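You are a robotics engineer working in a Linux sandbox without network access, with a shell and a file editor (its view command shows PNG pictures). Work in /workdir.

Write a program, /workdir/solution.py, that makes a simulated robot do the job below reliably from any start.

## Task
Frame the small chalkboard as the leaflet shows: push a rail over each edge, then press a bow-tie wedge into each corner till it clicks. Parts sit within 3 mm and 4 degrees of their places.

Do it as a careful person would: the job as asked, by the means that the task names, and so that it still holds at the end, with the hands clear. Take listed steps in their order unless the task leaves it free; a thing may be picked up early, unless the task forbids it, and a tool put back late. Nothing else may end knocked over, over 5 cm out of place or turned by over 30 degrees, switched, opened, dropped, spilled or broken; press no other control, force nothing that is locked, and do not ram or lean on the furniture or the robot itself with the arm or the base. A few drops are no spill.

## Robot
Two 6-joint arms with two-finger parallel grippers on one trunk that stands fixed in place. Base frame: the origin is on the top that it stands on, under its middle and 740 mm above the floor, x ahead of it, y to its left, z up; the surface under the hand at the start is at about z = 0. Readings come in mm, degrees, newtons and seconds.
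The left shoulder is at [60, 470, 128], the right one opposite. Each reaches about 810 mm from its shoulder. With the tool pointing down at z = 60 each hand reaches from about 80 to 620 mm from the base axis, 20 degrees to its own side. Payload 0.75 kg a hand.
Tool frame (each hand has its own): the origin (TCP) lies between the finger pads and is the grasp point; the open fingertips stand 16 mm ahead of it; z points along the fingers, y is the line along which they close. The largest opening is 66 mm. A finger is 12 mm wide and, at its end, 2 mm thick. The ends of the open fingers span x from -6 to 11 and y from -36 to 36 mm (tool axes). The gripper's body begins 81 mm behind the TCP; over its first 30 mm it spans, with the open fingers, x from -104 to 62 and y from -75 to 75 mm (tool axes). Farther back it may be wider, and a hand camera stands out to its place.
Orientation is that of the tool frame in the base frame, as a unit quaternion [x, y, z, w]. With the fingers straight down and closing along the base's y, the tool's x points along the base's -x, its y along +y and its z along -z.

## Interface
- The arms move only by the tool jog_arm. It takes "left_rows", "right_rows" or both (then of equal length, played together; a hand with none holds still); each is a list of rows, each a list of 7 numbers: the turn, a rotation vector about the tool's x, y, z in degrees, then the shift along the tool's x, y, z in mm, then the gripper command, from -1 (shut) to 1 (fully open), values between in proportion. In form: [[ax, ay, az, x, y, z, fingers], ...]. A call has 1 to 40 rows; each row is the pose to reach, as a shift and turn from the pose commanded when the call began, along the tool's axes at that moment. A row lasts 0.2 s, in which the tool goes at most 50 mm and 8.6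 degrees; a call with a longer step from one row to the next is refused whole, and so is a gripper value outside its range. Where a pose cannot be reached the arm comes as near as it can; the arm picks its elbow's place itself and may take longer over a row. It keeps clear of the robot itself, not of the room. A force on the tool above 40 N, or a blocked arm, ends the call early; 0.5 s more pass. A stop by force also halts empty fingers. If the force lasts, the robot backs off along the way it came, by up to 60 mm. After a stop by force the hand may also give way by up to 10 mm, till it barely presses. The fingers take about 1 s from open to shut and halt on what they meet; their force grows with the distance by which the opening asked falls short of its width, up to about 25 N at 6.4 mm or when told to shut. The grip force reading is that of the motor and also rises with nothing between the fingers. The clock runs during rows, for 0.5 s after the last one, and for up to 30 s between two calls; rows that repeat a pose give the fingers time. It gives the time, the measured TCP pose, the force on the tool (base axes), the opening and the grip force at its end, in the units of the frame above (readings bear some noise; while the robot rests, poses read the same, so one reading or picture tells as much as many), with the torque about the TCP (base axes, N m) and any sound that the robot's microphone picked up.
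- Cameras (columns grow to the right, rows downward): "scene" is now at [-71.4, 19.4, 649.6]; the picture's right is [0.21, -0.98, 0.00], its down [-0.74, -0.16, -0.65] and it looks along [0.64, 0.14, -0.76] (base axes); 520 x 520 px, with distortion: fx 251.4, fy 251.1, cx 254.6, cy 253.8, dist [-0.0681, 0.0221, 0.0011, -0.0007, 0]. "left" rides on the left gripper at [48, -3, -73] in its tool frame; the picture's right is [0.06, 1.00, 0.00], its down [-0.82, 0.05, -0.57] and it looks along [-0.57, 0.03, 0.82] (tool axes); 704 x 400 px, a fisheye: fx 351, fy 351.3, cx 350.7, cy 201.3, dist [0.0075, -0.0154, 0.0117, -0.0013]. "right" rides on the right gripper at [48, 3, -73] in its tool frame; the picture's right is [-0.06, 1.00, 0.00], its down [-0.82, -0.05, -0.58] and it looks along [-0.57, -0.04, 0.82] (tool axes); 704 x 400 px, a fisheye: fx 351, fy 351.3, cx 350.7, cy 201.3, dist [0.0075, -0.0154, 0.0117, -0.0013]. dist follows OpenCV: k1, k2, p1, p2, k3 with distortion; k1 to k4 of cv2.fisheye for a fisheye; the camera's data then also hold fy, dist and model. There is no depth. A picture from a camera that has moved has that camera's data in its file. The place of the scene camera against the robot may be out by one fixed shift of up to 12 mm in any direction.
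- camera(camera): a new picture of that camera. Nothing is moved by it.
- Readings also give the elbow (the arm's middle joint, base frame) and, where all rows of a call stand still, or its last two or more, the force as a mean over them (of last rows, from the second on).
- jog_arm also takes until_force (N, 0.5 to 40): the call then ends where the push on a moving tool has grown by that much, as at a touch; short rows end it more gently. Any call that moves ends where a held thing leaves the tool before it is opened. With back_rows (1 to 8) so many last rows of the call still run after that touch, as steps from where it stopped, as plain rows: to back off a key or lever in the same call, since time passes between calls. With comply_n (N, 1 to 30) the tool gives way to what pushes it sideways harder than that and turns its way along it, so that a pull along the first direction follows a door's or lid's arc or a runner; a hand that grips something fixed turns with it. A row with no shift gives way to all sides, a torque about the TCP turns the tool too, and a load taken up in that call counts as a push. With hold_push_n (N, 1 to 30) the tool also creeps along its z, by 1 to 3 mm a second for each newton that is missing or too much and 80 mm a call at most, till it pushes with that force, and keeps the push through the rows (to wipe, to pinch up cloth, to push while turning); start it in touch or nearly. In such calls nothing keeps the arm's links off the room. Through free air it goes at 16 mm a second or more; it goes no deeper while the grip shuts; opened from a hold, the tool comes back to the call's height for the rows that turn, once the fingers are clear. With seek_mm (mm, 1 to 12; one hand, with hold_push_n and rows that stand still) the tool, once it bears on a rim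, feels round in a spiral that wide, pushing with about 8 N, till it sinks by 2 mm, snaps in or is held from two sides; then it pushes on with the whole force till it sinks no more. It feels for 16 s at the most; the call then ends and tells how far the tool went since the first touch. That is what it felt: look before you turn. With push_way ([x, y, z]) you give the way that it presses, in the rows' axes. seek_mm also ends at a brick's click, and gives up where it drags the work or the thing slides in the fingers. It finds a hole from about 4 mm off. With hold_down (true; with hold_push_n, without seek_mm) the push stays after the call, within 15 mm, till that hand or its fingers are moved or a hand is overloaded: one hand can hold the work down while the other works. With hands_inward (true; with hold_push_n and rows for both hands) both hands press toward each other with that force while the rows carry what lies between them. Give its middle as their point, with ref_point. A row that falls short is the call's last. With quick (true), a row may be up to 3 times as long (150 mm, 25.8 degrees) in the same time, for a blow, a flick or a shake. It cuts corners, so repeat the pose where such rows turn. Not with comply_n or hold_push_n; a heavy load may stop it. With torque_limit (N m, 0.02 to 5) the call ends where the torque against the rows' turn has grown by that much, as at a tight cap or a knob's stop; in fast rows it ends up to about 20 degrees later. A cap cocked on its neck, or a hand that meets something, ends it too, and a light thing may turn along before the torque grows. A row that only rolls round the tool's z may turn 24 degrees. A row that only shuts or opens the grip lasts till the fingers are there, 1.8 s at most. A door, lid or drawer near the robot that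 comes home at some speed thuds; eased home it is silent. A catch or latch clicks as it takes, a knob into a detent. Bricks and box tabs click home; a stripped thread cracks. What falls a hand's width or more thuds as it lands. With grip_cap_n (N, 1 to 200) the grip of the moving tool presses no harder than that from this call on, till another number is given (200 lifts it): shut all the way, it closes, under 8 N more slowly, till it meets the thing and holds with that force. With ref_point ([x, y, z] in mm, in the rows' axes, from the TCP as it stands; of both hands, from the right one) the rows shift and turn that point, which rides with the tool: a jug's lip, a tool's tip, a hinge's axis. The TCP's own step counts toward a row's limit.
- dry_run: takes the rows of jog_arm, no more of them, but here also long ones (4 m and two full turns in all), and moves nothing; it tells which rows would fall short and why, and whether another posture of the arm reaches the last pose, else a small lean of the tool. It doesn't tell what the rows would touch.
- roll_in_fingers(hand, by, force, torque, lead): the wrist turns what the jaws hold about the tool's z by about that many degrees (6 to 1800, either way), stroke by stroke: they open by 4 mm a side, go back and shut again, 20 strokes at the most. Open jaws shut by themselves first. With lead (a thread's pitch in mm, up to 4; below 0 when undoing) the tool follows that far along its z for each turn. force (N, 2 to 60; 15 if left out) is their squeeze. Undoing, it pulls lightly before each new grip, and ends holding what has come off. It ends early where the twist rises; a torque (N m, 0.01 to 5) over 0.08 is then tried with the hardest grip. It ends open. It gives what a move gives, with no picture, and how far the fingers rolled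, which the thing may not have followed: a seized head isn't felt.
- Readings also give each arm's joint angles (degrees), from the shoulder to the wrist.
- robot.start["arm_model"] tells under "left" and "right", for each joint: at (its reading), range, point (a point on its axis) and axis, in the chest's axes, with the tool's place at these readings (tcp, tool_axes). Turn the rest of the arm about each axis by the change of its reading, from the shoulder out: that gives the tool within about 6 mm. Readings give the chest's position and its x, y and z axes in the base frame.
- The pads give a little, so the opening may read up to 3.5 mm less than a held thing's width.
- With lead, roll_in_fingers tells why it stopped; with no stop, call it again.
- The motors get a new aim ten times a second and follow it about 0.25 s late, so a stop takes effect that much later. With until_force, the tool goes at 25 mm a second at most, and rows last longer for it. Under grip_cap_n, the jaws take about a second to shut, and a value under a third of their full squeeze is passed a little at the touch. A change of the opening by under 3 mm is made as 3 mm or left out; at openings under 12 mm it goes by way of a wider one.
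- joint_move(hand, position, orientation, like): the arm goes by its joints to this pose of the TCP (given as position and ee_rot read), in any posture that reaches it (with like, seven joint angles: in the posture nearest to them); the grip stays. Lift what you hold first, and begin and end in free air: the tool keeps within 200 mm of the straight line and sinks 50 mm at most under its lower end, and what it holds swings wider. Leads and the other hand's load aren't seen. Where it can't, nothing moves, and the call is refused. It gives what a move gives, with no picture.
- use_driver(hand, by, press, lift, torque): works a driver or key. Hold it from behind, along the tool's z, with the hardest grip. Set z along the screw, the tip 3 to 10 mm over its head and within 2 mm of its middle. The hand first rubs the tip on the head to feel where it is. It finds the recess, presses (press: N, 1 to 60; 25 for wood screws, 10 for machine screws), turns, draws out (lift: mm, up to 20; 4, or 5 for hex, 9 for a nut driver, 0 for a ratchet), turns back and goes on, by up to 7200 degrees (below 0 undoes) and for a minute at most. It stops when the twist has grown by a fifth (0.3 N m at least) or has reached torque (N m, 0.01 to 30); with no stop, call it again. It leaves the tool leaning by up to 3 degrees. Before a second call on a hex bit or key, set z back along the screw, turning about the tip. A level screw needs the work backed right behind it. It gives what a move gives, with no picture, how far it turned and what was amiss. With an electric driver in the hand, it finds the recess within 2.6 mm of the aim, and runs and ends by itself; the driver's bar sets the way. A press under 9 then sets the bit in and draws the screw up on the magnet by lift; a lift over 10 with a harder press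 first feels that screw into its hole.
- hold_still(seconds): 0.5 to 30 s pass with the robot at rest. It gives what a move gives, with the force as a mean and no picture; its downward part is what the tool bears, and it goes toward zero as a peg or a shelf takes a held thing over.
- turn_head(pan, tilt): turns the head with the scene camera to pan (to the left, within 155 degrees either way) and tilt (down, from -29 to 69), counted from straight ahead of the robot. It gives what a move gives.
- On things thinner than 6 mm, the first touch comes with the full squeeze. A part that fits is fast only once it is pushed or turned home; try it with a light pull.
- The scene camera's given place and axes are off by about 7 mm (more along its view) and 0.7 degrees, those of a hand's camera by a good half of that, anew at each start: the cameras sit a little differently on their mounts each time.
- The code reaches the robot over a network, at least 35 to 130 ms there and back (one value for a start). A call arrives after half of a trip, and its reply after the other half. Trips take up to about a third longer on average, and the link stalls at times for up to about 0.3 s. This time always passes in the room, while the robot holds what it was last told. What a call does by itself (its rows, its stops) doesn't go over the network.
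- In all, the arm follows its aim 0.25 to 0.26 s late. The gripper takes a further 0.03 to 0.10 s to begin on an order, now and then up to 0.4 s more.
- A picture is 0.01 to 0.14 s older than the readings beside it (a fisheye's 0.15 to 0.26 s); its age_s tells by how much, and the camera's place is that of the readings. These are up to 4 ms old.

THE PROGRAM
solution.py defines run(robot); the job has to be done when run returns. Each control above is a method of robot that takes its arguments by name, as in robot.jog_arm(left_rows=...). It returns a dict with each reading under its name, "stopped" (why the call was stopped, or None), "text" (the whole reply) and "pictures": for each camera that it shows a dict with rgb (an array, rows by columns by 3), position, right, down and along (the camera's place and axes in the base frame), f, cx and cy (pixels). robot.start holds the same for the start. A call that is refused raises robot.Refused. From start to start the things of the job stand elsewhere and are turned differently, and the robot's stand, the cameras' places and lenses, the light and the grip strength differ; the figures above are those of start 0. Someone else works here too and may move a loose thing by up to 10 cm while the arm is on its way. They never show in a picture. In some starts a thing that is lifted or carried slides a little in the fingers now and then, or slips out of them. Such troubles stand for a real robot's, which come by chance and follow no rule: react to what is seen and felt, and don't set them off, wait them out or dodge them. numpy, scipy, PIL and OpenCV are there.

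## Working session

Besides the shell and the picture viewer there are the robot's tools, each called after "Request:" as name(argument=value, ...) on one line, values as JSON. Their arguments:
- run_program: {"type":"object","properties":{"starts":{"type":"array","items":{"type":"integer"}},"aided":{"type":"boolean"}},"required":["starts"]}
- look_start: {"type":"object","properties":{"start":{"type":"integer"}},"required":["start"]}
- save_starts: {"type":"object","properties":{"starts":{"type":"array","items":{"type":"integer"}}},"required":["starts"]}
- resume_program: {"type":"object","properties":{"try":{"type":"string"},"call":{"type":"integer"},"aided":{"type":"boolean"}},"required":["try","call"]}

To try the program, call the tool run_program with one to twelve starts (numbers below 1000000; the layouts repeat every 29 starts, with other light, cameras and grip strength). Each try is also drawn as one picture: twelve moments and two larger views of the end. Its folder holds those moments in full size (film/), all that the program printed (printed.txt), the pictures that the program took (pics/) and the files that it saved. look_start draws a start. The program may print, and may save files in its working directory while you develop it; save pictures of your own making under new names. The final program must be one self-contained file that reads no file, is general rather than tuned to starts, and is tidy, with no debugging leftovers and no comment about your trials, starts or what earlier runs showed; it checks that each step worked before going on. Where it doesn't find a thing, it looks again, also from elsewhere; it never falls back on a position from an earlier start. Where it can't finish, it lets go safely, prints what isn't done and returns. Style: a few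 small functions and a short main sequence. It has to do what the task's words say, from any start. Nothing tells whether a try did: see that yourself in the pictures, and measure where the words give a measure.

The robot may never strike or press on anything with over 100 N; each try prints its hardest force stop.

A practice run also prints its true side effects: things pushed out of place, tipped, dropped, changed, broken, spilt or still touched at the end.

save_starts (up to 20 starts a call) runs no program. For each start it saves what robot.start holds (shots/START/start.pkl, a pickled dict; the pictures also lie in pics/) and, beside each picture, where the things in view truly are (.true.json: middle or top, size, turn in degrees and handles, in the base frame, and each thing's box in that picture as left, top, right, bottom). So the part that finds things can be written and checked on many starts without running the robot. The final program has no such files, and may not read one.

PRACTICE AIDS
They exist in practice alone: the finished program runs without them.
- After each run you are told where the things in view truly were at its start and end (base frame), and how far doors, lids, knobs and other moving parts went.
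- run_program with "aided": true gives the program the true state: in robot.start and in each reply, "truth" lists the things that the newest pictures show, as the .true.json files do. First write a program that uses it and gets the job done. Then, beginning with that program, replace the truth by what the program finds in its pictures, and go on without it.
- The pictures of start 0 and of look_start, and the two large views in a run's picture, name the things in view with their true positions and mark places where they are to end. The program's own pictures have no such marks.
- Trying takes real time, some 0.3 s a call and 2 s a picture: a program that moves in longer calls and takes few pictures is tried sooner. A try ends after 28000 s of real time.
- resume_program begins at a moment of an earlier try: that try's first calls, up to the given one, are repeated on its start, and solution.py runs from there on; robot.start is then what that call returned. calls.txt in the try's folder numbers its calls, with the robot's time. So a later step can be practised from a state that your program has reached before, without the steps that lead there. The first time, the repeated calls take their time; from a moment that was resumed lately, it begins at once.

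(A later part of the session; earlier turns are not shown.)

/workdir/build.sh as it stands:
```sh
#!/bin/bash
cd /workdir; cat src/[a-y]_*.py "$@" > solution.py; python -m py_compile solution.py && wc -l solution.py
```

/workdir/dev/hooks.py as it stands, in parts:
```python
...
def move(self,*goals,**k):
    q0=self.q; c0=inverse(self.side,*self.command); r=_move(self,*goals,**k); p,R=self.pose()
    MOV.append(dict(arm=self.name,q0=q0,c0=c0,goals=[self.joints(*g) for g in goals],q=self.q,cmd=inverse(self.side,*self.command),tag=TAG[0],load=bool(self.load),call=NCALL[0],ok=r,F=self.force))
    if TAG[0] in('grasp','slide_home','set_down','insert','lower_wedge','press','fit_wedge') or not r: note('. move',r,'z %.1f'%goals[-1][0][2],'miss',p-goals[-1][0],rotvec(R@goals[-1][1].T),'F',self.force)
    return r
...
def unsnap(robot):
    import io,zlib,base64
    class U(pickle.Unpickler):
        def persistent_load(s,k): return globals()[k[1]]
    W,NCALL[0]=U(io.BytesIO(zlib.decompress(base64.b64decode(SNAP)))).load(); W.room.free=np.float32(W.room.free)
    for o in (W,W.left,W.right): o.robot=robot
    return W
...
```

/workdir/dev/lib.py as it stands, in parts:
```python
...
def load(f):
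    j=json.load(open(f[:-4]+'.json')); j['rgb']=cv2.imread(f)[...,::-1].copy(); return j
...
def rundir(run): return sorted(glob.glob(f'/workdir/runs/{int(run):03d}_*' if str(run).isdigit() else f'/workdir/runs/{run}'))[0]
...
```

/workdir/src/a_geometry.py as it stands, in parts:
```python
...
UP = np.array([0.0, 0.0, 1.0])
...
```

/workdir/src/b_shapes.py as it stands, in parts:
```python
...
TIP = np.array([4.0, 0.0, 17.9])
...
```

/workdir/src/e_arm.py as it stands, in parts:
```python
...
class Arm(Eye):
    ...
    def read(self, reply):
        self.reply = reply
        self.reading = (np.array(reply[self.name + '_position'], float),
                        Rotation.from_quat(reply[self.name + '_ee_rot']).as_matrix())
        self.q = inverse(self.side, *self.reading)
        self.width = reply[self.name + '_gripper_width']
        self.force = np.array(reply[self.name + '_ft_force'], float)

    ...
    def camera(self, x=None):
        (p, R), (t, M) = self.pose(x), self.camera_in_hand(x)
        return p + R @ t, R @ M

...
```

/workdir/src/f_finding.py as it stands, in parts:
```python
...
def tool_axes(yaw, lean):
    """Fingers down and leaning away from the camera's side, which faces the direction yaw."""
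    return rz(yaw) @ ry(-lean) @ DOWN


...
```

```bash
cd /workdir; cut -c1-200 runs/023_start0/trace.txt | sed -n 1,215p
```

```text
324  fit_wedge  270
324    slide_home  0
324      easiest <14> R[365.85  37.52   0.1 ] 0 7.50
326       -> (left [ 4.   0.  22.9]y0l0s0 [364.63  35.45   0.54]) 0.0s
327      . move True z 72.9 miss [-0.82  1.64  0.52] [-0.01 -0.05  0.24] F [-5.4  8.3 -1.2]
328      look left R[365.85  37.52   0.1 ]
329        measure True [0.96 0.91] R[365.07  35.44  -0.08] jit 0.25 0.02 [-1.97  0.08 -0.12] [ 0.47  0.05 -0.62] [-0.51 -0.03  0.14] [ 0.04 -0.53  0.05]
329           gaps [-1.1   0.22  0.5 ] [-0.12 -0.46 -0.76] [-0.68  0.91  0.09] [1.28 0.85 0.17]
329       -> True 0.2s
329      grasp left R[365.07  35.44  -0.08] [ 4.   0.  22.9]y0l0s0 7.50
330        . move True z 53.9 miss [0.37 0.7  0.26] [ 0.18  0.06 -0.2 ] F [ 2.1 -1.   2.2]
331        . move True z 49.9 miss [ 0.29  0.9  -1.83] [ 0.4   0.29 -0.16] F [-2.2  2.6  0.9]
332        . move True z 46.9 miss [-0.63 -1.15 -1.04] [-0.02 -0.07 -0.1 ] F [ 0.6 -1.7  1.5]
333        . move True z 45.4 miss [ 0.25 -0.16 -0.23] [0.09 0.05 0.12] F [-2.   2.7  0.9]
334        . move True z 30.4 miss [ 0.58 -0.06  0.67] [-0.12 -0.11  0.06] F [ 0.7 -2.3  2.7]
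336      measure True [0.9 1. ] R[364.76  35.58  -0.09] jit 0.10 0.03 [-1.96  0.08 -0.12] [ 0.16  0.18 -0.62] [-0.44  0.01  0.11] [ 0.04 -0.57  0.05]
336         gaps [-0.78  0.34  0.5 ] [-0.25 -0.26 -0.74] [-0.66  0.88  0.06] [1.26 0.83 0.18]
337      . move True z 30.8 miss [ 0.17  0.15 -0.31] [-0.11 -0.12 -0.61] F [ 2.7 -6.5 11.6]
338      measure True [0.88 0.95] R[364.74  35.64  -0.08] jit 0.06 0.02 [-1.96  0.07 -0.12] [ 0.14  0.24 -0.62] [-0.41  0.04  0.1 ] [ 0.04 -0.58  0.06]
338         gaps [-0.73  0.32  0.5 ] [-0.2  -0.26 -0.72] [-0.65  0.87  0.04] [1.25 0.82 0.18]
339      . move True z 30.8 miss [ 0.23  0.21 -0.35] [ 0.01 -0.11 -0.61] F [-0.1  1.3  5.3]
340      measure True [0.89 1.  ] R[364.84  35.67  -0.06] jit 0.06 0.02 [-1.96  0.08 -0.12] [ 0.24  0.26 -0.6 ] [-0.39  0.04  0.1 ] [ 0.03 -0.59  0.06]
340         gaps [-0.8   0.25  0.47] [-0.11 -0.3  -0.7 ] [-0.64  0.87  0.04] [1.24 0.82 0.18]
341      . move True z 30.8 miss [ 0.24  0.22 -0.37] [ 0.    0.   -0.48] F [-1.5  1.8  7.3]
342      measure True [0.91 1.  ] R[364.81  35.6    0.01] jit 0.09 0.03 [-1.96  0.08 -0.13] [ 0.2   0.19 -0.52] [-0.35  0.03  0.1 ] [ 0.03 -0.6   0.06]
342         gaps [-0.91  0.41  0.4 ] [-0.13 -0.26 -0.62] [-0.63  0.86  0.04] [1.23 0.81 0.19]
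343      . move True z 30.8 miss [ 0.2   0.05 -0.37] [ 0.    0.   -0.52] F [-1.4  0.3  7.7]
344      measure True [0.91 1.  ] R[364.79  35.55   0.02] jit 0.06 0.03 [-1.96  0.08 -0.13] [ 0.17  0.15 -0.52] [-0.34  0.02  0.1 ] [ 0.02 -0.61  0.06]
344         gaps [-0.93  0.47  0.39] [-0.2  -0.27 -0.61] [-0.63  0.85  0.04] [1.22 0.81 0.19]
345      . move True z 30.8 miss [ 0.17  0.11 -0.38] [ 0.    0.   -0.52] F [-2.5  1.   5.6]
347      . move True z 79.5 miss [ 0.42  0.51 -3.23] [0.29 0.12 0.5 ] F [-0.1  0.9 -2.4]
347      look left R[364.79  35.55   0.02]
348        measure True [0.93 0.84] R[364.97  35.52   0.14] jit 0.08 0.03 [-1.95  0.07 -0.13] [ 0.34  0.12 -0.4 ] [-0.16 -0.01  0.15] [ 0.03 -0.62  0.07]
348           gaps [-1.2   0.49  0.27] [-0.17 -0.31 -0.55] [-0.49  0.78  0.08] [1.23 0.81 0.2 ]
348       -> True 0.2s
348    survey 
351     -> B[363.76 127.4    0.54] R[271.81 128.48 -89.59] R[364.97  35.52   0.14] R[455.77 128.1   90.69] R[ 362.85  220.01 -179.39] W[ 234. -232.  168.] W[ 405. -247.    0.] W[447. 323. 168.] W[498.
351    fetch  W[447. 323. 168.] ([274.71  37.9  -44.72] [274.71  37.9  135.28]) 16 (left)
351      easiest <28> W[447. 323. 168.] 16
353       -> (left [ 0.   4.  23.9]y90l0s0 [274.71  37.9  -44.72]) 0.0s
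355      look left W[447. 323. 168.]
356        measure True [0.95 0.86] W[446.98 326.67 169.84] jit 0.36 0.11
356           gaps [-1.2   0.32  0.23] [-0.26 -0.36 -0.55] [-0.59  0.94 -0.01] [1.08 0.78 0.32]
356       -> True 0.2s
356      grasp left W[446.98 326.67 169.84] [ 0.   4.  23.9]y90l0s0
357        . move True z 54.9 miss [ 0.19 -0.16  0.98] [0.08 0.18 0.16] F [0.3 1.3 3.8]
358        . move True z 50.9 miss [ 0.38  0.4  -0.1 ] [-0.14 -0.25 -0.08] F [-0.9  0.3  2.3]
359        . move True z 47.9 miss [ 0.3   0.37 -1.  ] [-0.12 -0.24  0.28] F [-1.5  0.6  1.5]
360        . move True z 46.4 miss [-0.16  0.27  0.07] [ 0.22  0.39 -0.07] F [-5.7  2.4 -0.3]
361        . move True z 23.9 miss [-0.26 -0.52  0.99] [ 0.1  -0.05 -0.15] F [ 0.9 -0.1  1.9]
364      load [1. 1.] [ 0.59 -0.27  0.17 -0.06 -0.48 -0.12] w 27.0
364    insert left 270 [274.71  37.9  -44.72]
364      carry left [274.71  37.9  -44.72] 22
367        load [0.85 0.75] [ 0.    0.03  0.01 -0.04 -0.45 -0.04] w 27.0
367      measure True [0.9 0. ] B[363.55 127.14   0.54] jit 0.13 0.07 [-0.62  1.02 -0.74] [ 0.78  0.03 -0.45] [ 0.02 -0.25  0.16] [-0.3  -0.53 -0.04]
367         gaps [-0.55 -0.76 -0.28] [-0.29 -0.7  -0.62] [-0.11  0.53  0.2 ] [ 1.35 -1.32  0.7 ]
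367      lower_wedge left [274.73  36.96 -45.05]
368        . move True z 58.6 miss [1.24 1.07 0.96] [ 0.03 -0.45 -0.03] F [ 0.3 -1.6  2.2]
369        . move True z 54.6 miss [0.01 0.08 0.29] [0.1 0.2 0.1] F [ 0.2 -0.1  2. ]
370        . move True z 51.6 miss [ 0.96 -0.02  0.31] [ 0.05 -0.22  0.03] F [ 0.5 -0.5  2.9]
371        . move True z 50.1 miss [0.87 0.19 0.31] [ 0.06 -0.23  0.05] F [ 0.4 -2.4  1.7]
372        . move True z 48.6 miss [-1.09  0.58 -0.35] [-0.08  0.33  0.08] F [ 0.5 -0.9  2.8]
373        . move True z 48.1 miss [ 1.06 -1.62  0.37] [-0.14 -0.07  0.21] F [-2.1  5.7 -0.2]
374        . move True z 48.6 miss [ 1.52 -0.61 -1.16] [ 0.1  -0.09 -0.19] F [ 1.5 -4.5  8.2]
375        . move True z 48.1 miss [ 1.53 -0.4  -0.76] [ 0.01 -0.13  0.23] F [ 3.2 -4.8  9.1]
376        . move True z 45.1 miss [ 1.34 -0.4   2.04] [ 0.01 -0.13  0.08] F [ 3.7 -6.1 12.2]
376       -> False 0.0s
377      . move True z 97.1 miss [-2.72  0.85 -5.14] [ 0.65  0.74 -0.39] F [-0.5  0.4 -3.8]
377      carry left [274.73  36.96 -45.05] 22
379        load [0.9  0.84] [-0.02 -0.03 -0.39 -0.22 -2.92  0.15] w 27.0
379      measure True [0.87 0.  ] B[363.55 127.14   0.54] jit 0.04 0.01 [-0.94  0.6  -0.52] [ 0.74  0.27 -0.83] [-0.25 -0.22  0.16] [-0.29 -0.6  -0.13]
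379         gaps [-0.23 -1.17  0.3 ] [-0.34 -0.75 -0.99] [-0.24  0.69  0.28] [ 0.9  -0.71  0.4 ]
379      lower_wedge left [274.67  37.55 -45.13]
380        . move True z 57.9 miss [-0.43 -0.53  4.14] [-0.44 -0.38  0.1 ] F [ 0.  -0.5  2.2]
381        . move True z 53.9 miss [0.25 0.44 0.4 ] [-0.28  0.05  0.15] F [-0.6  1.1  0.8]
382        . move True z 50.9 miss [ 0.7  -0.37  1.43] [-0.34 -0.38 -0.17] F [ 0.2 -0.4  3. ]
383        . move True z 49.4 miss [-1.06  0.52 -1.32] [0.36 0.33 0.05] F [-1.8  3.4  1.2]
384        . move True z 47.9 miss [-0.31  0.07 -1.54] [ 0.2   0.12 -0.02] F [ 1.9 -3.8  2. ]
385        . move True z 44.4 miss [-0.38  0.08  1.46] [ 0.1   0.06 -0.01] F [-0.2 -1.4  3.4]
385       -> False 0.0s
386      . move True z 95.8 miss [ 0.84  0.14 -2.76] [ 0.16 -0.11 -0.05] F [-1.  -0.2 -4. ]
386      carry left [274.67  37.55 -45.13] 22
388        load [0.88 0.88] [-0.15 -0.03  2.74 -0.18 -1.12  0.18] w 27.0
388      measure True [0.99 0.  ] B[363.56 127.14   0.54] jit 0.03 0.02 [-1.3  -0.04 -0.01] [ 0.79  0.   -0.92] [-0.37 -0.34  0.3 ] [-0.11 -0.52 -0.25]
388         gaps [-0.5  -0.74  0.92] [-0.76 -0.75 -1.23] [-0.2   0.54  0.55] [ 0.19  0.37 -0.24]
388      lower_wedge left [275.5   37.53 -44.92]
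389        . move True z 60.6 miss [ 0.43 -0.98  3.25] [ 0.08 -0.1  -0.35] F [ 0.4 -1.7  2.6]
390        . move True z 56.6 miss [-0.46  0.36  0.84] [-0.19 -0.26  0.03] F [ 0.1 -0.7  2. ]
391        . move True z 53.6 miss [ 0.45 -2.21  2.27] [-0.44 -0.25  0.19] F [-2.7  7.1 -1.1]
392        . move True z 52.1 miss [-0.9   0.63 -0.02] [-0.07  0.03  0.21] F [ 0.6 -2.   2.6]
393        . move True z 50.6 miss [-0.34 -0.77  1.22] [-0.25  0.06 -0.3 ] F [-3.8  6.3 -0.2]
394        . move True z 50.1 miss [ 0.66 -1.01  1.76] [-0.24 -0.18 -0.04] F [-2.   3.3  1.1]
395        . move True z 50.6 miss [ 0.87 -1.21  1.17] [-0.24 -0.18 -0.04] F [-2.2  2.9  1.2]
396        . move True z 50.1 miss [ 0.15  0.06 -0.12] [-0.08  0.02  0.07] F [ 1.7 -2.8  7.2]
397        . move True z 47.1 miss [ 0.27 -0.13  2.38] [-0.17 -0.02  0.24] F [-0.1 -0.5  8.3]
397       -> False 0.0s
398      . move True z 99.3 miss [ 1.13  0.87 -4.65] [0.57 0.35 0.06] F [-0.1 -0.8 -2.3]
398      carry left [275.5   37.53 -44.92] 22
400        load [0.86 0.81] [ 0.    0.04 -0.69 -0.39  1.24  0.16] w 27.0
400      measure True [0.99 0.  ] B[363.55 127.14   0.54] jit 0.06 0.04 [-1.51 -0.25  0.08] [ 1.    0.68 -1.05] [-0.5  -0.67  0.25] [-0.48 -0.74 -0.52]
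400         gaps [-0.22 -1.41  1.13] [-0.37 -0.29 -1.31] [-0.19  0.43  0.77] [-0.63  0.56 -0.6 ]
400      lower_wedge left [274.15  38.36 -44.94]
401        . move True z 60.0 miss [-0.64 -1.11  4.18] [-0.43 -0.05 -0.06] F [ 0.8 -1.4  2.8]
402        . move True z 56.0 miss [-0.96 -0.98  2.27] [-0.41 -0.07  0.01] F [ 1.4 -1.1  2.9]
403        . move True z 53.0 miss [-1.04 -0.67  1.27] [-0.2   0.02  0.03] F [-0.6  0.8  1.9]
404        . move True z 51.5 miss [0.42 0.78 0.71] [ 0.1  -0.1  -0.11] F [ 0.6 -1.   1.9]
405        . move True z 50.0 miss [ 0.46  0.59 -0.3 ] [ 0.1  -0.11 -0.08] F [ 0.7 -1.   7.9]
406        . move True z 49.5 miss [0.58 0.66 0.16] [0.   0.1  0.07] F [1.2 0.2 6.9]
407        . move True z 50.0 miss [ 0.48  0.56 -0.34] [0.   0.1  0.07] F [ 0.7 -1.3  7.2]
408        . move True z 49.5 miss [ 0.09  0.1  -0.3 ] [ 0.02 -0.15  0.19] F [ 3.5 -1.9  8.3]
409        . move True z 46.5 miss [ 0.24 -0.68  2.61] [-0.2  -0.26 -0.16] F [0.8 2.8 6.6]
409       -> False 0.0s
410      . move True z 99.0 miss [-1.31 -0.66 -3.56] [0.38 0.52 0.06] F [-0.8 -0.3 -3.6]
410      carry left [274.15  38.36 -44.94] 22
412        load [0.84 0.81] [-0.04 -0.03 -0.34 -0.11 -2.49 -0.09] w 27.0
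412      measure True [0.99 0.  ] B[363.56 127.14   0.54] jit 0.05 0.01 [-1.05  0.03  0.01] [ 0.82  0.36 -1.29] [-0.51 -0.65  0.33] [-0.34 -0.81 -0.66]
412         gaps [ 0.38 -1.54  1.29] [-1.03 -0.57 -1.61] [-0.1   0.33  0.99] [-0.78 -0.35 -0.67]
412      lower_wedge left [274.72  38.72 -45.1 ]
413        . move True z 59.4 miss [-0.56 -0.78  2.7 ] [-0.11 -0.08  0.01] F [ 1.4 -0.4  1.7]
414        . move True z 55.4 miss [-0.58 -0.16  0.59] [-0.09 -0.1   0.19] F [ 1.2 -0.6  2.8]
415        . move True z 52.4 miss [ 0.1  -0.82 -0.02] [-0.09 -0.11  0.22] F [ 0.8 -2.   2.8]
416        . move True z 50.9 miss [-0.42  0.16 -0.73] [ 0.1  -0.04 -0.13] F [-1.2  2.   0.8]
417          # stopped in row 10 (left hand): the force on the tool changed by as much as was asked; the commanded pose now lies on the row's line, as far along as the tool got ["stopped in row 10 (le
417        . move False z 45.9 miss [-0.25 -0.26  2.73] [-0.1   0.11 -0.11] F [ 2.  -2.7  4.4]
417       -> False 0.0s
418      . move True z 98.4 miss [0.11 1.38 0.54] [0.1  0.01 0.08] F [ 0.3 -0.4 -4.6]
418      carry left [274.72  38.72 -45.1 ] 22
420        load [0.86 0.84] [-0.05 -0.04 -0.49  0.07 -0.89 -0.06] w 27.0
420      measure True [1.04 0.  ] B[363.55 127.14   0.54] jit 0.03 0.01 [-1.29 -0.41 -0.13] [ 0.75  0.21 -1.01] [-0.53 -0.92  0.33] [-0.49 -1.02 -0.69]
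420         gaps [-0.61 -1.37  0.88] [-1.06 -0.1  -1.34] [-0.31  0.38  1.03] [-1.06 -0.11 -0.56]
420      lower_wedge left [274.63  37.13 -45.03]
421        . move True z 58.9 miss [-0.7  -0.61  4.18] [-0.4  -0.28  0.16] F [ 0.4 -1.8  3.1]
422        . move True z 54.9 miss [ 0.19 -0.67  2.87] [-0.41 -0.31  0.  ] F [-0.4 -1.3  3.2]
423        . move True z 51.9 miss [-0.2   0.22 -0.15] [ 0.02 -0.13  0.02] F [-1.5  2.5  0.8]
424        . move True z 50.4 miss [-0.62  0.61  0.14] [ 0.23 -0.04  0.01] F [-1.9  1.6  1.4]
425        . move True z 48.9 miss [-0.09  0.62 -0.26] [ 0.23 -0.04  0.13] F [-0.1  0.6  6.3]
426        . move True z 48.4 miss [-0.   -0.57  0.07] [-0.15 -0.12 -0.35] F [0.6 0.5 7.9]
427        . move True z 48.9 miss [-0.18 -0.23 -0.55] [-0.18  0.27  0.14] F [ 0.4 -0.3  3.9]
428        . move True z 45.4 miss [-0.54 -0.79  2.13] [-0.32  0.07  0.18] F [ 0.7 -3.6  9.9]
428       -> False 0.0s
429      . move True z 97.2 miss [-0.96  0.28 -3.87] [ 0.46  0.3  -0.19] F [-0.2  0.1 -2.5]
429      carry left [274.63  37.13 -45.03] 22
431        load [0.96 0.94] [-0.02  0.08 -0.87 -0.28 -2.65  0.26] w 27.0
431      measure True [1.06 0.  ] B[363.55 127.14   0.54] jit 0.03 0.01 [-0.96 -0.38  0.02] [ 0.86  0.05 -1.01] [-0.42 -0.89  0.36] [-0.5  -1.06 -0.62]
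431         gaps [-0.39 -1.38  1.03] [-1.18 -0.37 -1.37] [-0.27  0.47  0.98] [-1.39 -0.13 -0.64]
431      lower_wedge left [274.68  37.59 -44.95]
432        . move True z 57.7 miss [ 0.61 -0.66  3.26] [-0.42 -0.21  0.12] F [ 0.  -2.3  2.6]
433        . move True z 53.7 miss [ 0.6  -0.36  1.46] [-0.35 -0.08  0.17] F [-0.4 -0.6  1.9]
434        . move True z 50.7 miss [0.3  0.13 0.55] [-0.07  0.03 -0.2 ] F [ 0.5 -1.4  2.7]
435        . move True z 49.2 miss [-0.47  0.21 -1.05] [0.14 0.26 0.27] F [-0.7  2.1  1.6]
436        . move True z 47.7 miss [-0.73  0.05  0.17] [ 0.37 -0.02 -0.09] F [-0.6  1.3  4.2]
437        . move True z 47.2 miss [-0.41 -1.05 -0.27] [-0.04  0.03 -0.05] F [ 0.9 -1.6  2.4]
438        . move True z 47.7 miss [-0.39 -0.84 -1.07] [-0.13 -0.02  0.07] F [-0.1 -1.6  2.6]
439        . move True z 47.2 miss [-0.62 -0.18 -0.85] [ 0.01  0.17 -0.06] F [ 0.2 -1.   4.1]
440        . move True z 44.2 miss [ 0.18 -1.23  1.06] [-0.29  0.02 -0.01] F [ 0.  -1.   4.8]
441        . move True z 42.7 miss [ 0.16 -0.7   0.3 ] [-0.08 -0.14  0.01] F [-0.2 -1.2  2.9]
442        . move True z 41.2 miss [ 0.25 -0.99  0.53] [-0.32 -0.13  0.2 ] F [ 0.4 -1.1  2.8]
443        . move True z 39.7 miss [ 0.14 -0.6   0.62] [-0.21 -0.1   0.15] F [ 2.6 -4.2  5.1]
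443       -> True 0.1s
443      release left 13
445    look left W[274.88  36.9  -44.8 ]
446      measure True [0.97 0.89] W[274.87  38.18 -44.67] jit 0.08 0.01
446         gaps [-0.01 -0.82  0.95] [-0.58 -0.07 -1.09] [-0.21  0.46  0.9 ] [-1.11 -0.14 -0.75]
446     -> True 0.2s
446    press left W[274.87  38.18 -44.67]
448      . move True z 60.9 miss [ 0.21 -0.72  2.55] [-0.28 -0.18  0.26] F [-2.4  7.5 -0.3]
449      . move True z 56.9 miss [ 0.84 -0.44  1.2 ] [-0.08 -0.36 -0.2 ] F [ 0.7 -1.3  2.1]
450      . move True z 53.9 miss [ 0.2  -0.92  0.1 ] [-0.07 -0.37 -0.31] F [ 0.9 -1.3  2.5]
451      . move True z 52.4 miss [-0.89 -0.51 -0.1 ] [-0.07  0.13 -0.26] F [0.5 0.2 1.1]
452      . move True z 50.9 miss [ 0.02  0.3  -0.1 ] [-0.07  0.13 -0.03] F [ 1.3 -0.9  2.7]
453      . move True z 38.9 miss [0.   0.12 5.42] [-0.1  -0.3   0.06] F [-0.6  2.3  8.7]
454      . move True z 35.9 miss [ 0.45 -0.55  8.22] [-0.3  -0.4   0.07] F [-1.   1.6 13.3]
455        # None ['heard: snap']
455      . move True z 32.9 miss [ 0.51 -1.15 10.45] [-0.56 -0.4   0.08] F [-2.3  2.3 19.7]
456      . move True z 94.9 miss [ 0.53 -0.04 -4.02] [ 0.53  0.45 -0.26] F [ 0.2  1.2 -4. ]
457  truth [('rail', 359, 220, 11, 180, 0), ('rail', 360, 34, 11, 0, 0), ('rail', 268, 127, 11, -90, 0), ('rail', 452, 126, 11, 90, 0), ('edge', 491, 461, 7, 8, 0), ('edge', 270, 37, 20, -90, 0), ('ed
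457  fit_wedge  0
457    survey 
460     -> B[363.57 127.22   0.57] R[271.63 127.24 -89.26] R[365.39  35.53  -0.2 ] R[456.35 127.69  90.89] R[ 363.14  220.14 -180.01] W[274.87  38.18 -44.67] W[ 234. -232.  168.] W[ 405. -247.    0.] 
460    fetch  W[498. 464.  60.] ([455.57  37.44  45.34] [455.57  37.44 225.34]) 16 (left)
460      easiest <28> W[498. 464.  60.] 16
462       -> (left [-0.   -1.35 25.19]y-90l10s0 [455.57  37.44  45.34]) 0.0s
464      look left W[498. 464.  60.]
465        measure True [0.9  0.78] W[493.05 463.59  53.36] jit 0.20 0.12
465           gaps [-0.01 -0.82  0.93] [-0.85 -0.09 -1.05] [-2.31  2.8  -0.16] [-1.47  0.03  0.28]
465       -> True 0.2s
465      grasp left W[493.05 463.59  53.36] [-0.   -1.35 25.19]y-90l10s0
466        . move True z 56.2 miss [-1.13 -0.08 -0.15] [-0.47  0.06  0.39] F [ 1.1 -0.2  1.9]
467        . move True z 52.2 miss [-0.75  0.29  0.42] [-0.27  0.09 -0.19] F [-0.6  0.6  1.5]
468        . move True z 49.2 miss [-0.48  0.25 -0.13] [ 0.37  0.18 -0.23] F [-1.5  1.1  2. ]
469        . move True z 47.7 miss [0.1  0.06 0.45] [ 0.08 -0.11 -0.36] F [1.3 0.3 2.1]
470        . move True z 25.2 miss [ 0.82 -0.24  0.85] [-0.13  0.01  0.09] F [ 1.1 -0.1  2.7]
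473      load [0.98 0.94] [ 0.29  0.57 -0.14 -0.04 -0.12  0.  ] w 27.0
473    insert left 0 [455.57  37.44  45.34]
473      carry left [455.57  37.44  45.34] 22
475        load [0.84 0.79] [ 0.03  0.01  0.08 -0.01 -0.12 -0.06] w 27.0
475      measure True [0.88 0.  ] B[363.86 127.19   0.59] jit 0.06 0.02 [-1.22  0.04  0.17] [ 1.29  1.31 -0.65] [ 0.26 -0.48  0.26] [-0.79 -2.93  0.43]
475         gaps [ 0.09 -1.48  0.82] [ 0.33 -0.28 -0.9 ] [-1.83  2.9  -0.18] [-1.46  0.02  0.26]
475      lower_wedge left [455.87  38.4   45.39]
476        . move True z 59.6 miss [-0.39  0.84 -0.78] [ 0.61  0.07 -0.01] F [ 1.9 -2.4  2.5]
477        . move True z 55.6 miss [ 0.28  1.01 -2.66] [ 0.49 -0.04 -0.3 ] F [1.5 0.3 1.6]
478        . move True z 52.6 miss [-0.48  0.28 -0.17] [ 0.19  0.2  -0.07] F [-0.9  0.   1.7]
479        . move True z 51.1 miss [-0.29  0.46 -4.55] [-0.1   0.07  0.24] F [ 2.7 -4.4  2. ]
480        . move True z 49.6 miss [ 1.08 -0.28  2.36] [-0.11  0.06  0.04] F [-6.8  8.6 -0.9]
481        . move True z 49.1 miss [ 0.61  0.25 -1.04] [-0.09  0.04 -0.15] F [-3.9  5.2 -0.6]
482        . move True z 49.6 miss [-0.88  2.22 -4.8 ] [0.48 0.34 0.24] F [-2.3  3.3 -0.7]
482        !! lower_wedge Trouble('the left hand met something')
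482      !! insert Trouble('the left hand met something')
482    !! fit_wedge Trouble('the left hand met something')
482  let_go right
482  let_go left
484    set_down left [493.05 463.59  53.36]
485      . move True z 61.6 miss [ 1.02 -0.98  1.12] [-0.42 -0.31  0.15] F [-3.5  0.   1.4]
486      . move True z 57.6 miss [-0.37 -0.86 -0.81] [-0.39  0.18  0.31] F [1.4 0.7 2. ]
487      . move True z 54.6 miss [-0.87 -0.01 -0.71] [ 0.15  0.12 -0.34] F [0.  0.8 2.2]
```

```bash
cd /workdir; cut -c1-200 runs/023_start0/trace.txt | sed -n 215,420p | grep -v gaps; cat > dev/t26.py <<'EOF'
from lib import *
M=pickle.load(open(rundir(sys.argv[1])+'/mov.pkl','rb')); a,b=int(sys.argv[2]),int(sys.argv[3])
for m in M:
    if a<=m['call']<=b: print(m['call'],'q',m['q'][:3].round(1),'want',(m['goals'][-1]-m['q0']),'dq',m['q']-m['q0'],'lag',m['q']-m['cmd'],'dcmd',(m['cmd']-m['c0'])[:3])
EOF
cd dev; python t26.py 23 366 377; python t26.py 23 474 483
```

```text
487      . move True z 54.6 miss [-0.87 -0.01 -0.71] [ 0.15  0.12 -0.34] F [0.  0.8 2.2]
488      . move True z 53.1 miss [ 0.08 -0.4   0.23] [-0.06 -0.17 -0.1 ] F [0.6 0.3 2.7]
489      . move True z 24.6 miss [ 0.57 -0.44  0.78] [ 0.03 -0.13 -0.04] F [-0.8  0.3  8.5]
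489      release left
493  fit_wedge  0
493    survey 
495     -> B[363.86 127.19   0.59] R[271.9  127.47 -89.24] R[366.08  36.51  -0.06] R[456.33 128.4   90.84] R[ 363.69  222.12 -178.98] W[275.16  38.43 -44.66] W[ 405. -247.    0.] W[ 234. -232.  168.] 
495    fetch  W[493.68 463.16  53.32] ([455.87  38.4   45.39] [455.87  38.4  225.39]) 16 (left)
495      easiest <28> W[493.68 463.16  53.32] 16
497       -> (left [-0.   -1.35 25.19]y-90l10s0 [455.87  38.4   45.39]) 0.0s
499      look left W[493.68 463.16  53.32]
500        measure True [0.98 0.92] W[493.16 462.29  53.68] jit 0.13 0.09
500       -> True 0.2s
500      grasp left W[493.16 462.29  53.68] [-0.   -1.35 25.19]y-90l10s0
501        . move True z 56.2 miss [-0.26  0.14  0.54] [-0.03 -0.05 -0.15] F [0.8 0.7 2.4]
502        . move True z 52.2 miss [-0.75  0.24  0.32] [ 0.   -0.05 -0.1 ] F [0.3 0.2 1.8]
503        . move True z 49.2 miss [-0.21 -0.45  0.24] [-0.14 -0.1   0.18] F [-1.1 -0.6  1.6]
504        . move True z 47.7 miss [ 0.67 -0.4   0.42] [-0.   -0.15 -0.05] F [-0.3 -0.2  2.5]
505        . move True z 25.2 miss [0.58 0.79 0.83] [ 0.29 -0.06  0.07] F [0.9 0.6 3.3]
508      load [1.02 1.  ] [ 0.32  0.07 -0.06 -0.08 -0.15 -0.01] w 27.0
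508    insert left 0 [455.87  38.4   45.39]
508      carry left [455.87  38.4   45.39] 22
510        load [0.89 0.85] [ 0.04 -0.01  0.05 -0.1  -0.12  0.02] w 27.0
510      measure True [0.85 0.  ] B[363.83 127.19   0.6 ] jit 0.31 0.10 [-1.33  0.03  0.17] [-0.67  3.16 -0.  ] [ 3.11  0.44 -0.07] [-0.77 -5.22  0.39]
510      lower_wedge left [454.11  41.26  45.56]
511        . move True z 59.5 miss [ 0.29  0.5  -0.68] [ 0.66 -0.21 -0.14] F [-1.1  2.   0.8]
512        . move True z 55.5 miss [ 0.05  0.69 -1.37] [ 0.42  0.12 -0.08] F [-0.4 -0.7  1. ]
513        . move True z 52.5 miss [ 0.18  0.73 -2.27] [ 0.42  0.11 -0.04] F [ 0.8 -0.6  0.2]
514        . move True z 51.0 miss [-0.04 -0.07 -0.98] [-0.05  0.16  0.07] F [-0.7  0.1  2. ]
515          # stopped in row 10 (left hand): the force on the tool changed by as much as was asked; the commanded pose now lies on the row's line, as far along as the tool got ["stopped in row 10 (le
515        . move False z 46.0 miss [ 0.94 -0.39  1.24] [-0.38 -0.12 -0.03] F [ 1.5 -2.7  2.9]
516        . move True z 44.5 miss [0.62 0.01 2.81] [-0.27 -0.15 -0.02] F [-0.8  1.8  0.8]
516       -> False 0.0s
517      . move True z 96.8 miss [-0.52  0.7   2.75] [ 0.07 -0.21  0.03] F [-1.2  0.  -3.7]
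517      carry left [454.11  41.26  45.56] 22
519        load [0.91 0.88] [ 0.    0.   -0.11 -0.06 -2.37 -0.01] w 27.0
519      measure True [0.84 0.  ] B[363.83 127.19   0.6 ] jit 0.07 0.02 [-1.33  0.03  0.18] [-0.92  3.48  0.01] [ 3.38  0.63 -0.15] [-0.77 -5.21  0.38]
519      lower_wedge left [453.83  41.57  45.53]
520        . move True z 59.4 miss [ 0.85 -2.38  5.84] [-0.57 -0.73 -0.08] F [-7.2  9.6 -1. ]
521        . move True z 55.4 miss [-0.49  0.36 -0.59] [-0.01  0.16  0.01] F [-5.2  4.5 -0.3]
522        . move True z 52.4 miss [-0.22  1.47 -0.82] [0.29 0.29 0.04] F [-3.7  3.8  0.8]
523        . move True z 50.9 miss [ 0.65  0.07 -1.88] [ 0.11 -0.26 -0.15] F [ 3.2 -3.2  1.2]
524        . move True z 49.4 miss [-0.7   0.6  -0.76] [ 0.37  0.14 -0.13] F [-2.2  1.1 -0.2]
525        . move True z 48.9 miss [-0.54 -0.67 -0.33] [ 0.08  0.01 -0.02] F [-1.9  2.3  0.6]
526        . move True z 49.4 miss [-0.   -1.06 -1.09] [-0.18 -0.03 -0.06] F [ 2.7 -2.9  1.4]
527        . move True z 48.9 miss [-0.56  0.43 -2.24] [ 0.23  0.07 -0.1 ] F [-1.   0.6  1.2]
528        . move True z 45.9 miss [ 0.51 -0.4  -0.44] [-0.14 -0.29 -0.1 ] F [ 2.8 -3.9  2.2]
529          # stopped in row 4 (left hand): the force on the tool changed by as much as was asked; the commanded pose now lies on the row's line, as far along as the tool got ["stopped in row 4 (left
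529        . move False z 44.4 miss [ 0.38 -0.04  0.97] [ 0.08  0.   -0.09] F [ 3.5 -3.8  1.4]
530        . move True z 42.9 miss [ 0.12  0.08 -0.88] [-0.13  0.06 -0.09] F [ 3.8 -5.1  1.8]
531        . move True z 41.4 miss [ 0.03 -0.    0.01] [-0.17 -0.05 -0.07] F [ 5.2 -7.   4.6]
531       -> True 0.1s
531      release left 13
533    look left W[453.89  41.49  45.46]
534      measure True [0.8  0.89] W[454.08  41.33  45.28] jit 0.05 0.02
534     -> True 0.2s
534    press left W[454.08  41.33  45.28]
536      . move True z 60.9 miss [-0.33 -1.76  7.64] [-0.67 -0.57  0.14] F [-8.2  9.8 -1.3]
537      . move True z 56.9 miss [ 0.93 -0.18  2.01] [-0.5  -0.05 -0.12] F [-2.1  2.8  0.8]
538      . move True z 53.9 miss [-0.09 -0.49  0.35] [-0.14 -0.04 -0.18] F [ 2.5 -2.6  2.6]
539      . move True z 52.4 miss [-0.22  0.21 -0.37] [0.02 0.04 0.32] F [-0.5  0.3  1.6]
540      . move True z 38.9 miss [-0.36  0.41  4.77] [ 0.19 -0.15 -0.01] F [-3.2  4.   9.3]
541      . move True z 35.9 miss [-0.25  0.2   7.64] [-0.33 -0.21 -0.09] F [ 2.5 -4.2 13.9]
542      . move True z 32.9 miss [ 0.17 -0.39 10.57] [-0.62 -0.35 -0.06] F [ 4.2 -5.9 17.2]
543      . move True z 29.9 miss [ 0.48 -0.78 13.67] [-0.8  -0.52  0.21] F [-0.4 -0.5 15.3]
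544      . move True z 26.9 miss [ 0.78 -1.05 16.83] [-1.1  -1.02  0.18] F [ 2.8 -3.4 18.7]
545      . move True z 23.9 miss [ 2.75 -2.89 20.02] [-1.33 -1.32 -0.26] F [-2.9  2.7 15.4]
546      . move True z 94.9 miss [-2.02  3.15 23.86] [-1.66 -1.62  0.32] F [-1.5  2.5  0.8]
546      !! press Trouble('a wedge did not click')
546    !! fit_wedge Trouble('a wedge did not click')
546  let_go right
546  let_go left
548  fit_wedge  0
548    press left W[454.08  41.33  45.28]
550      . move True z 60.9 miss [0.66 2.82 3.37] [ 0.28 -0.08 -0.14] F [-9.4 10.9 -0.9]
551      . move True z 56.9 miss [-0.12  1.03 -3.23] [ 0.62  0.29 -0.09] F [-8.4 10.7 -1.6]
552      . move True z 53.9 miss [-0.65  1.3  -3.11] [ 0.5   0.29 -0.11] F [ 4.6 -5.7 -1.1]
553      . move True z 52.4 miss [-0.74  0.29 -3.05] [0.05 0.17 0.3 ] F [ 2.3 -4.1 -2.6]
554      . move True z 38.9 miss [ 0.48 -0.87  5.34] [-0.52 -0.44 -0.35] F [ 0.6  0.7 -2.2]
555      . move True z 35.9 miss [ 1.31 -1.64  8.14] [-0.62 -0.55 -0.13] F [-9.3 10.   2.9]
556      . move True z 32.9 miss [ 1.3  -1.72 10.81] [-0.94 -1.02 -0.16] F [ 5.  -6.3 15.1]
557      . move True z 29.9 miss [ 1.82 -2.11 14.11] [-0.94 -1.02 -0.07] F [-5.2  5.5  6.7]
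558      . move True z 26.9 miss [ 1.74 -2.61 16.86] [-1.4  -1.15 -0.01] F [ 1.8 -3.2 17.5]
559      . move True z 23.9 miss [ 1.95 -2.88 20.01] [-1.61 -1.62 -0.18] F [-8.7  8.8 13.8]
560      . move True z 94.9 miss [-1.26  2.24  1.3 ] [-0.44 -0.16  0.53] F [ 3.  -3.1 -2.2]
560      !! press Trouble('a wedge did not click')
560    !! fit_wedge Trouble('a wedge did not click')
560  let_go right
560  let_go left
562  fit_wedge  0
562    press left W[454.08  41.33  45.28]
564      . move True z 60.9 miss [0.73 0.37 4.52] [ 0.19 -0.42 -0.25] F [-8.1 10.  -1.2]
565      . move True z 56.9 miss [-1.67  0.61 -8.89] [ 0.85  0.2  -0.27] F [-2.4  3.5 -0.6]
566      . move True z 53.9 miss [-0.5  -0.57  0.11] [0.17 0.05 0.02] F [-1.8  1.3 -3.6]
567      . move True z 52.4 miss [-1.25  0.59 -2.07] [ 0.15  0.16 -0.33] F [ 10.3 -12.3   0.2]
568      . move True z 50.9 miss [-0.41 -0.28  6.7 ] [-0.05 -0.18  0.03] F [ 4.3 -3.5 -0.7]
568      !! press Trouble('the left hand met something')
568    !! fit_wedge Trouble('the left hand met something')
568  let_go right
568  let_go left
570  fit_wedge  0
570    press left W[454.08  41.33  45.28]
572      . move True z 60.9 miss [ 2.61 -0.9   8.46] [-0.24 -0.67 -0.1 ] F [-7.5  9.1 -0.6]
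573      . move True z 56.9 miss [ 1.2  -3.03 11.09] [-0.69 -0.9   0.01] F [ 6.6 -8.1  1.7]
574      . move True z 53.9 miss [ 1.48 -2.94  7.51] [-0.71 -0.79 -0.35] F [ 4.6 -5.5  0.7]
574      !! press Trouble('the left hand met something')
574    !! fit_wedge Trouble('the left hand met something')
574  let_go right
574  let_go left
576  fit_wedge  0
576    press left W[454.08  41.33  45.28]
578      . move True z 60.9 miss [-1.26 -1.78 -0.14] [ 0.21 -0.16  0.21] F [-7.8 10.7 -1.8]
579      . move True z 56.9 miss [-0.34  1.08 -4.27] [ 0.27  0.29 -0.1 ] F [ 5.8 -7.  -1. ]
580      . move True z 53.9 miss [ 1.61 -0.17  0.02] [-0.16 -0.18  0.24] F [  8.8 -10.9   1.2]
581      . move True z 52.4 miss [-0.05  0.98 -3.69] [0.17 0.06 0.11] F [  9.9 -12.1   0.3]
582      . move True z 38.9 miss [ 0.28 -0.5   4.83] [-0.06 -0.06 -0.17] F [ 8.6 -8.9  2.1]
583      . move True z 35.9 miss [ 0.4  -1.4   7.78] [-0.51 -0.2  -0.24] F [  9.7 -10.8   3.9]
584      . move True z 32.9 miss [ 0.28 -1.08 10.75] [-0.83 -0.67 -0.02] F [ 6.9 -8.6  6.4]
585      . move True z 29.9 miss [ 1.32 -2.25 13.93] [-0.94 -0.9  -0.16] F [-10.6  11.6   7.4]
586      . move True z 26.9 miss [ 1.42 -2.33 16.72] [-1.16 -1.14 -0.22] F [-0.8 -0.7 14.6]
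587      . move True z 23.9 miss [ 1.73 -2.42 19.72] [-1.27 -1.26 -0.21] F [-8.7  8.8 12.1]
588      . move True z 94.9 miss [-0.39  4.09  2.74] [-0.07 -0.17  0.43] F [ 0.1  0.3 -2.2]
588      !! press Trouble('a wedge did not click')
588    !! fit_wedge Trouble('a wedge did not click')
588  let_go right
588  let_go left
366 q [65.1 26.9 77.1] want [ 41.86  10.66 -21.92   0.17  10.76 187.19] dq [ 42.1   10.44 -21.59  -0.3   10.33 187.64] lag [ 0.02 -0.37  0.6  -0.36 -0.43  0.04] dcmd [ 41.94  12.48 -21.74]
368 q [64.8 29.2 80.7] want [-0.37  2.53  3.39  0.92 -5.77 -1.14] dq [-0.39  2.28  3.62  0.48 -5.93 -1.04] lag [ 0.07 -0.36 -0.36 -0.37  0.22  0.27] dcmd [-0.44  2.27  4.59]
369 q [64.7 29.8 80.6] want [ 0.02  0.53  0.11  0.45 -0.46 -0.11] dq [-0.04  0.62 -0.1   0.59 -0.15 -0.12] lag [ 0.03 -0.19 -0.57 -0.08  0.45  0.2 ] dcmd [0.   0.44 0.1 ]
370 q [64.8 29.9 80.9] want [ 0.06  0.12  0.46 -0.14 -0.77  0.  ] dq [ 0.05  0.15  0.35 -0.37 -0.74  0.11] lag [ 0.08 -0.22 -0.54  0.01  0.32  0.31] dcmd [0.   0.18 0.31]
371 q [64.8 30.  81.1] want [ 0.01  0.08  0.23  0.24 -0.26 -0.11] dq [ 0.    0.07  0.19 -0.01 -0.26  0.02] lag [ 0.08 -0.22 -0.5  -0.27  0.3   0.27] dcmd [0.   0.07 0.16]
372 q [64.7 30.  81.5] want [ 0.01  0.12  0.16  0.24 -0.23 -0.14] dq [-0.04  0.01  0.43  0.6  -0.31 -0.24] lag [ 0.04 -0.26 -0.35  0.03  0.26  0.14] dcmd [0.   0.05 0.28]
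373 q [64.8 30.4 80.8] want [ 0.05  0.15 -0.23 -0.36  0.    0.11] dq [ 0.03  0.38 -0.7  -0.36  0.09  0.3 ] lag [ 0.06 -0.11  0.2   0.15  0.35 -0.08] dcmd [ 0.    0.23 -1.25]
374 q [64.7 30.5 80.9] want [ 0.02 -0.27  0.43  0.   -0.01 -0.19] dq [-0.05  0.08  0.07 -0.13  0.06 -0.41] lag [ 0.01 -0.03 -0.66  0.02  0.41  0.11] dcmd [ 0.   -0.    0.93]
375 q [64.7 30.4 81.1] want [ 0.08 -0.31  0.4   0.13 -0.15  0.22] dq [-0.01 -0.09  0.18 -0.   -0.19  0.4 ] lag [-0.14 -0.12 -0.59 -0.19  0.25 -0.09] dcmd [0.14 0.   0.11]
376 q [64.7 30.4 81.1] want [ 0.09  0.    0.46  0.14 -0.41 -0.19] dq [ 0.02 -0.    0.05  0.   -0.05 -0.13] lag [-0.14 -0.13 -0.89 -0.28  0.66  0.29] dcmd [0.01 0.   0.35]
377 q [64.8 27.8 76.5] want [-0.04 -3.1  -4.79 -0.03  7.89  0.05] dq [ 0.05 -2.6  -4.59  0.34  8.12 -0.34] lag [-0.09  1.97  0.54  0.06 -0.11 -0.05] dcmd [ 0.   -4.71 -6.02]
474 q [50.  43.8 48.3] want [ 50.28  28.65 -52.99  -8.63  21.86  46.4 ] dq [ 50.36  29.36 -54.07  -9.49  22.37  46.63] lag [-0.06  0.23 -0.13 -0.28  0.03 -0.06] dcmd [ 50.49  30.7  -53.33]
476 q [49.9 46.1 51.1] want [-0.21  2.04  3.15  0.87 -5.21 -0.33] dq [-0.11  2.3   2.76  0.49 -4.58 -0.2 ] lag [ 0.13  0.03 -0.67 -0.34  0.62  0.28] dcmd [-0.3   2.51  3.3 ]
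477 q [49.8 46.3 51.9] want [-0.1  -0.11  0.88  0.38 -1.27 -0.12] dq [-0.08  0.15  0.86  0.06 -1.19 -0.36] lag [ 0.09  0.18 -0.49 -0.31  0.34  0.1 ] dcmd [-0.04 -0.    0.67]
478 q [49.8 46.3 52.1] want [-0.02 -0.14  0.36  0.32 -0.55  0.25] dq [-0.01 -0.02  0.14  0.35 -0.17  0.18] lag [ 0.08  0.17 -0.59 -0.13  0.49 -0.21] dcmd [0.   0.   0.24]
479 q [49.8 46.2 53.3] want [-0.01 -0.06  0.4  -0.03 -0.62  0.07] dq [-0.04 -0.03  1.23  0.05 -1.51  0.27] lag [ 0.03  0.13 -0.06 -0.09 -0.14 -0.08] dcmd [0.  0.  0.7]
480 q [49.7 46.4 51.9] want [ 0.04  0.04 -0.66 -0.08  0.66 -0.2 ] dq [-0.07  0.17 -1.35  0.06  1.18 -0.28] lag [-0.03  0.3   0.1  -0.03  0.04  0.18] dcmd [ 0.    0.   -1.51]
481 q [49.7 46.3 52.8] want [ 0.1  -0.1   0.74 -0.14 -0.6   0.09] dq [-0.   -0.04  0.83  0.   -0.8  -0.19] lag [-0.14  0.26 -0.44  0.2   0.2  -0.02] dcmd [0.1  0.   1.36]
482 q [49.8 46.4 53.2] want [ 0.11 -0.09 -0.14 -0.14  0.28  0.28] dq [ 0.06  0.06  0.45 -0.25  0.13  0.5 ] lag [-0.12  0.31  0.01  0.09 -0.29 -0.07] dcmd [0.04 0.   0.  ]
483 q [49.8 43.5 49.9] want [ 0.05 -3.2  -3.6   0.02  6.8  -0.05] dq [ 0.03 -2.86 -3.29  0.06  6.71 -0.48] lag [-0.09  2.14  0.6   0.15 -0.27 -0.55] dcmd [ 0.   -4.69 -3.87]
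```

```bash
cd /workdir; sed -n '1,3p;470,485p;560,575p' runs/023_start0/calls.txt | cut -c1-200; wc -l runs/023_start0/calls.txt; cd dev; python t26.py 23 562 582
```

```text
1 5.6 s jog_arm
2 8.3 s jog_arm
3 9.5 s turn_head
470 714.7 s jog_arm
471 716.4 s jog_arm
472 718.4 s jog_arm
473 718.5 s camera
474 723.5 s jog_arm
475 723.6 s camera
476 726.4 s jog_arm
477 728.7 s jog_arm
478 730.1 s jog_arm
479 731.9 s jog_arm
480 733.5 s jog_arm
481 735.2 s jog_arm
482 736.4 s jog_arm
483 738.5 s jog_arm
484 743.4 s jog_arm
485 746.0 s jog_arm
560 910.7 s jog_arm
561 912.4 s jog_arm
562 918.4 s jog_arm
563 920.1 s jog_arm
564 924.5 s jog_arm
565 927.6 s jog_arm
566 929.8 s jog_arm
567 932.1 s jog_arm
568 933.7 s jog_arm
569 935.2 s jog_arm
570 941.0 s jog_arm
571 942.5 s jog_arm
572 947.0 s jog_arm
573 950.8 s jog_arm
574 953.5 s jog_arm
575 954.9 s jog_arm
590 runs/023_start0/calls.txt
562 q [ -2.  -30.  106.8] want [-49.67 -90.42  90.18  -0.15   1.   -49.9 ] dq [-51.16 -89.72  90.44   0.28   0.51 -51.66] lag [-0.89  0.81  0.57  0.36 -0.46 -1.03] dcmd [-50.25 -91.05  94.96]
564 q [49.3 58.4 25.7] want [ 51.27  88.7  -80.01  -0.44  -8.7   51.06] dq [ 51.35  88.79 -81.05  -0.88  -7.9   50.85] lag [-0.06  0.01 -0.1  -0.09  0.18 -0.29] dcmd [ 50.53  89.22 -80.4 ]
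565 q [49.5 58.5 29. ] want [-0.07 -0.3   2.22  0.44 -1.77  0.22] dq [ 0.15  0.06  3.23  0.01 -2.37  0.15] lag [ 0.09  0.07  0.03 -0.35 -0.   -0.2 ] dcmd [0.   0.   3.09]
566 q [49.4 58.4 27.9] want [-0.23 -0.47 -0.2   0.43 -0.08  0.06] dq [-0.13 -0.06 -1.04  0.35  0.5   0.18] lag [ 0.13  2.35  0.02 -0.19  0.5  -0.12] dcmd [-0.17 -2.33 -1.03]
567 q [49.3 57.6 30.3] want [-0.1  -0.47  1.22  0.08 -0.92 -0.11] dq [-0.05 -0.83  2.32  0.09 -1.43 -0.4 ] lag [ 0.1   1.96  0.11 -0.14  0.04  0.08] dcmd [-0.02 -0.44  2.22]
568 q [49.3 57.7 28.6] want [-0.05  0.31 -0.72 -0.02  0.19  0.29] dq [ 0.04  0.15 -1.68 -0.12  1.15  0.39] lag [ 0.14  2.11 -0.04 -0.25  0.26 -0.13] dcmd [ 0.    0.   -1.53]
570 q [ -2.  -30.5 107.3] want [-49.87 -88.21  77.11   0.03  11.34 -49.81] dq [-51.35 -87.96  77.81   0.93  11.01 -51.11] lag [-0.89  0.58  0.79  0.75 -0.38 -0.58] dcmd [-50.34 -86.67  77.87]
572 q [49.2 59.2 23.5] want [ 51.36  89.15 -80.35  -0.91  -8.84  51.15] dq [ 51.34  90.02 -83.69  -1.24  -7.01  50.99] lag [-0.11  0.4  -2.39 -0.01  1.11 -0.26] dcmd [ 50.49  89.82 -80.6 ]
573 q [49.4 58.2 25.7] want [ 0.02 -1.08  4.5   0.33 -2.79  0.16] dq [ 0.2  -0.98  2.2   0.13 -1.69  0.33] lag [ 0.09  2.16 -2.28 -0.23  0.9  -0.07] dcmd [ 0.   -2.74  2.09]
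574 q [49.4 58.  27.4] want [-0.18 -0.21  3.11  0.2  -1.78 -0.17] dq [-0.06 -0.22  1.68  0.1  -1.41 -0.4 ] lag [ 0.16  2.14 -1.41 -0.2   0.49  0.1 ] dcmd [-0.13 -0.19  0.81]
576 q [ -1.6 -31.1 108.1] want [-49.91 -88.56  78.2    0.01  11.33 -49.59] dq [-50.93 -88.93  79.69   0.93  10.17 -50.39] lag [-0.42  0.27  1.43  0.31 -0.88 -0.18] dcmd [-50.36 -87.2   77.85]
578 q [49.6 58.8 26. ] want [ 50.97  89.42 -81.09  -1.04  -8.39  50.75] dq [ 51.27  89.86 -81.94  -1.3   -7.94  51.24] lag [0.05 0.19 0.01 0.02 0.01 0.06] dcmd [ 50.64  89.92 -80.68]
579 q [49.2 58.2 28.7] want [-0.3  -0.65  2.02  0.26 -1.42 -0.49] dq [-0.35 -0.59  2.72  0.29 -1.78 -0.64] lag [ 0.07  2.17 -0.13 -0.13  0.12  0.12] dcmd [-0.38 -2.57  2.86]
580 q [49.2 58.2 28.3] want [ 0.06 -0.18  0.11 -0.03 -0.33  0.15] dq [-0.04  0.06 -0.36 -0.05 -0.33  0.3 ] lag [ 0.03  2.26 -0.72 -0.18  0.3  -0.11] dcmd [ 0.   -0.03  0.22]
581 q [49.2 57.7 30.3] want [ 0.1  -0.29  0.86  0.03 -0.33 -0.15] dq [ 0.06 -0.48  1.94 -0.04 -1.05 -0.08] lag [-0.11  2.04  0.1  -0.22 -0.06  0.24] dcmd [ 0.2  -0.27  1.12]
582 q [49.3 57.9 30.9] want [ 0.04 -0.01  1.89  0.07 -2.05 -0.07] dq [ 0.05  0.16  0.64  0.06 -1.06 -0.22] lag [-0.06  2.2  -1.73 -0.16  1.3   0.06] dcmd [-0.    0.    2.47]
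```

```bash
cd /workdir; cat > dev/e12.py <<'EOF'
def main(robot):
    world=unsnap(robot); arm=world.left; arm.read(robot.start); arm.command=arm.reading
    def st(t):
        print(t,'t %.1f'%arm.reply['time_s'],arm.q,arm.reading[0],arm.force)
    for yaw,lean in [(-45,10),(-45,30),(-45,0),(135,-20)]:
        R=tool_axes(yaw,lean); p=np.array([455,38,50.])-R@TIP
        arm.move((p+30*UP,R)); st(f'{yaw} {lean} arrive')
        for k in range(5): arm.read(robot.hold_still(seconds=0.5)); st('  hold')
        for dz in (20,18,16,14):
            arm.move((p+dz*UP,R),step=1); st(' step %d'%dz)
            for k in range(3): arm.read(robot.hold_still(seconds=0.5)); st('  hold')
        for k in range(6): arm.read(robot.camera(camera='left')); st('  cam')
EOF
./build.sh dev/hooks.py dev/snap.py dev/e12.py
```

```text
1271 solution.py
```

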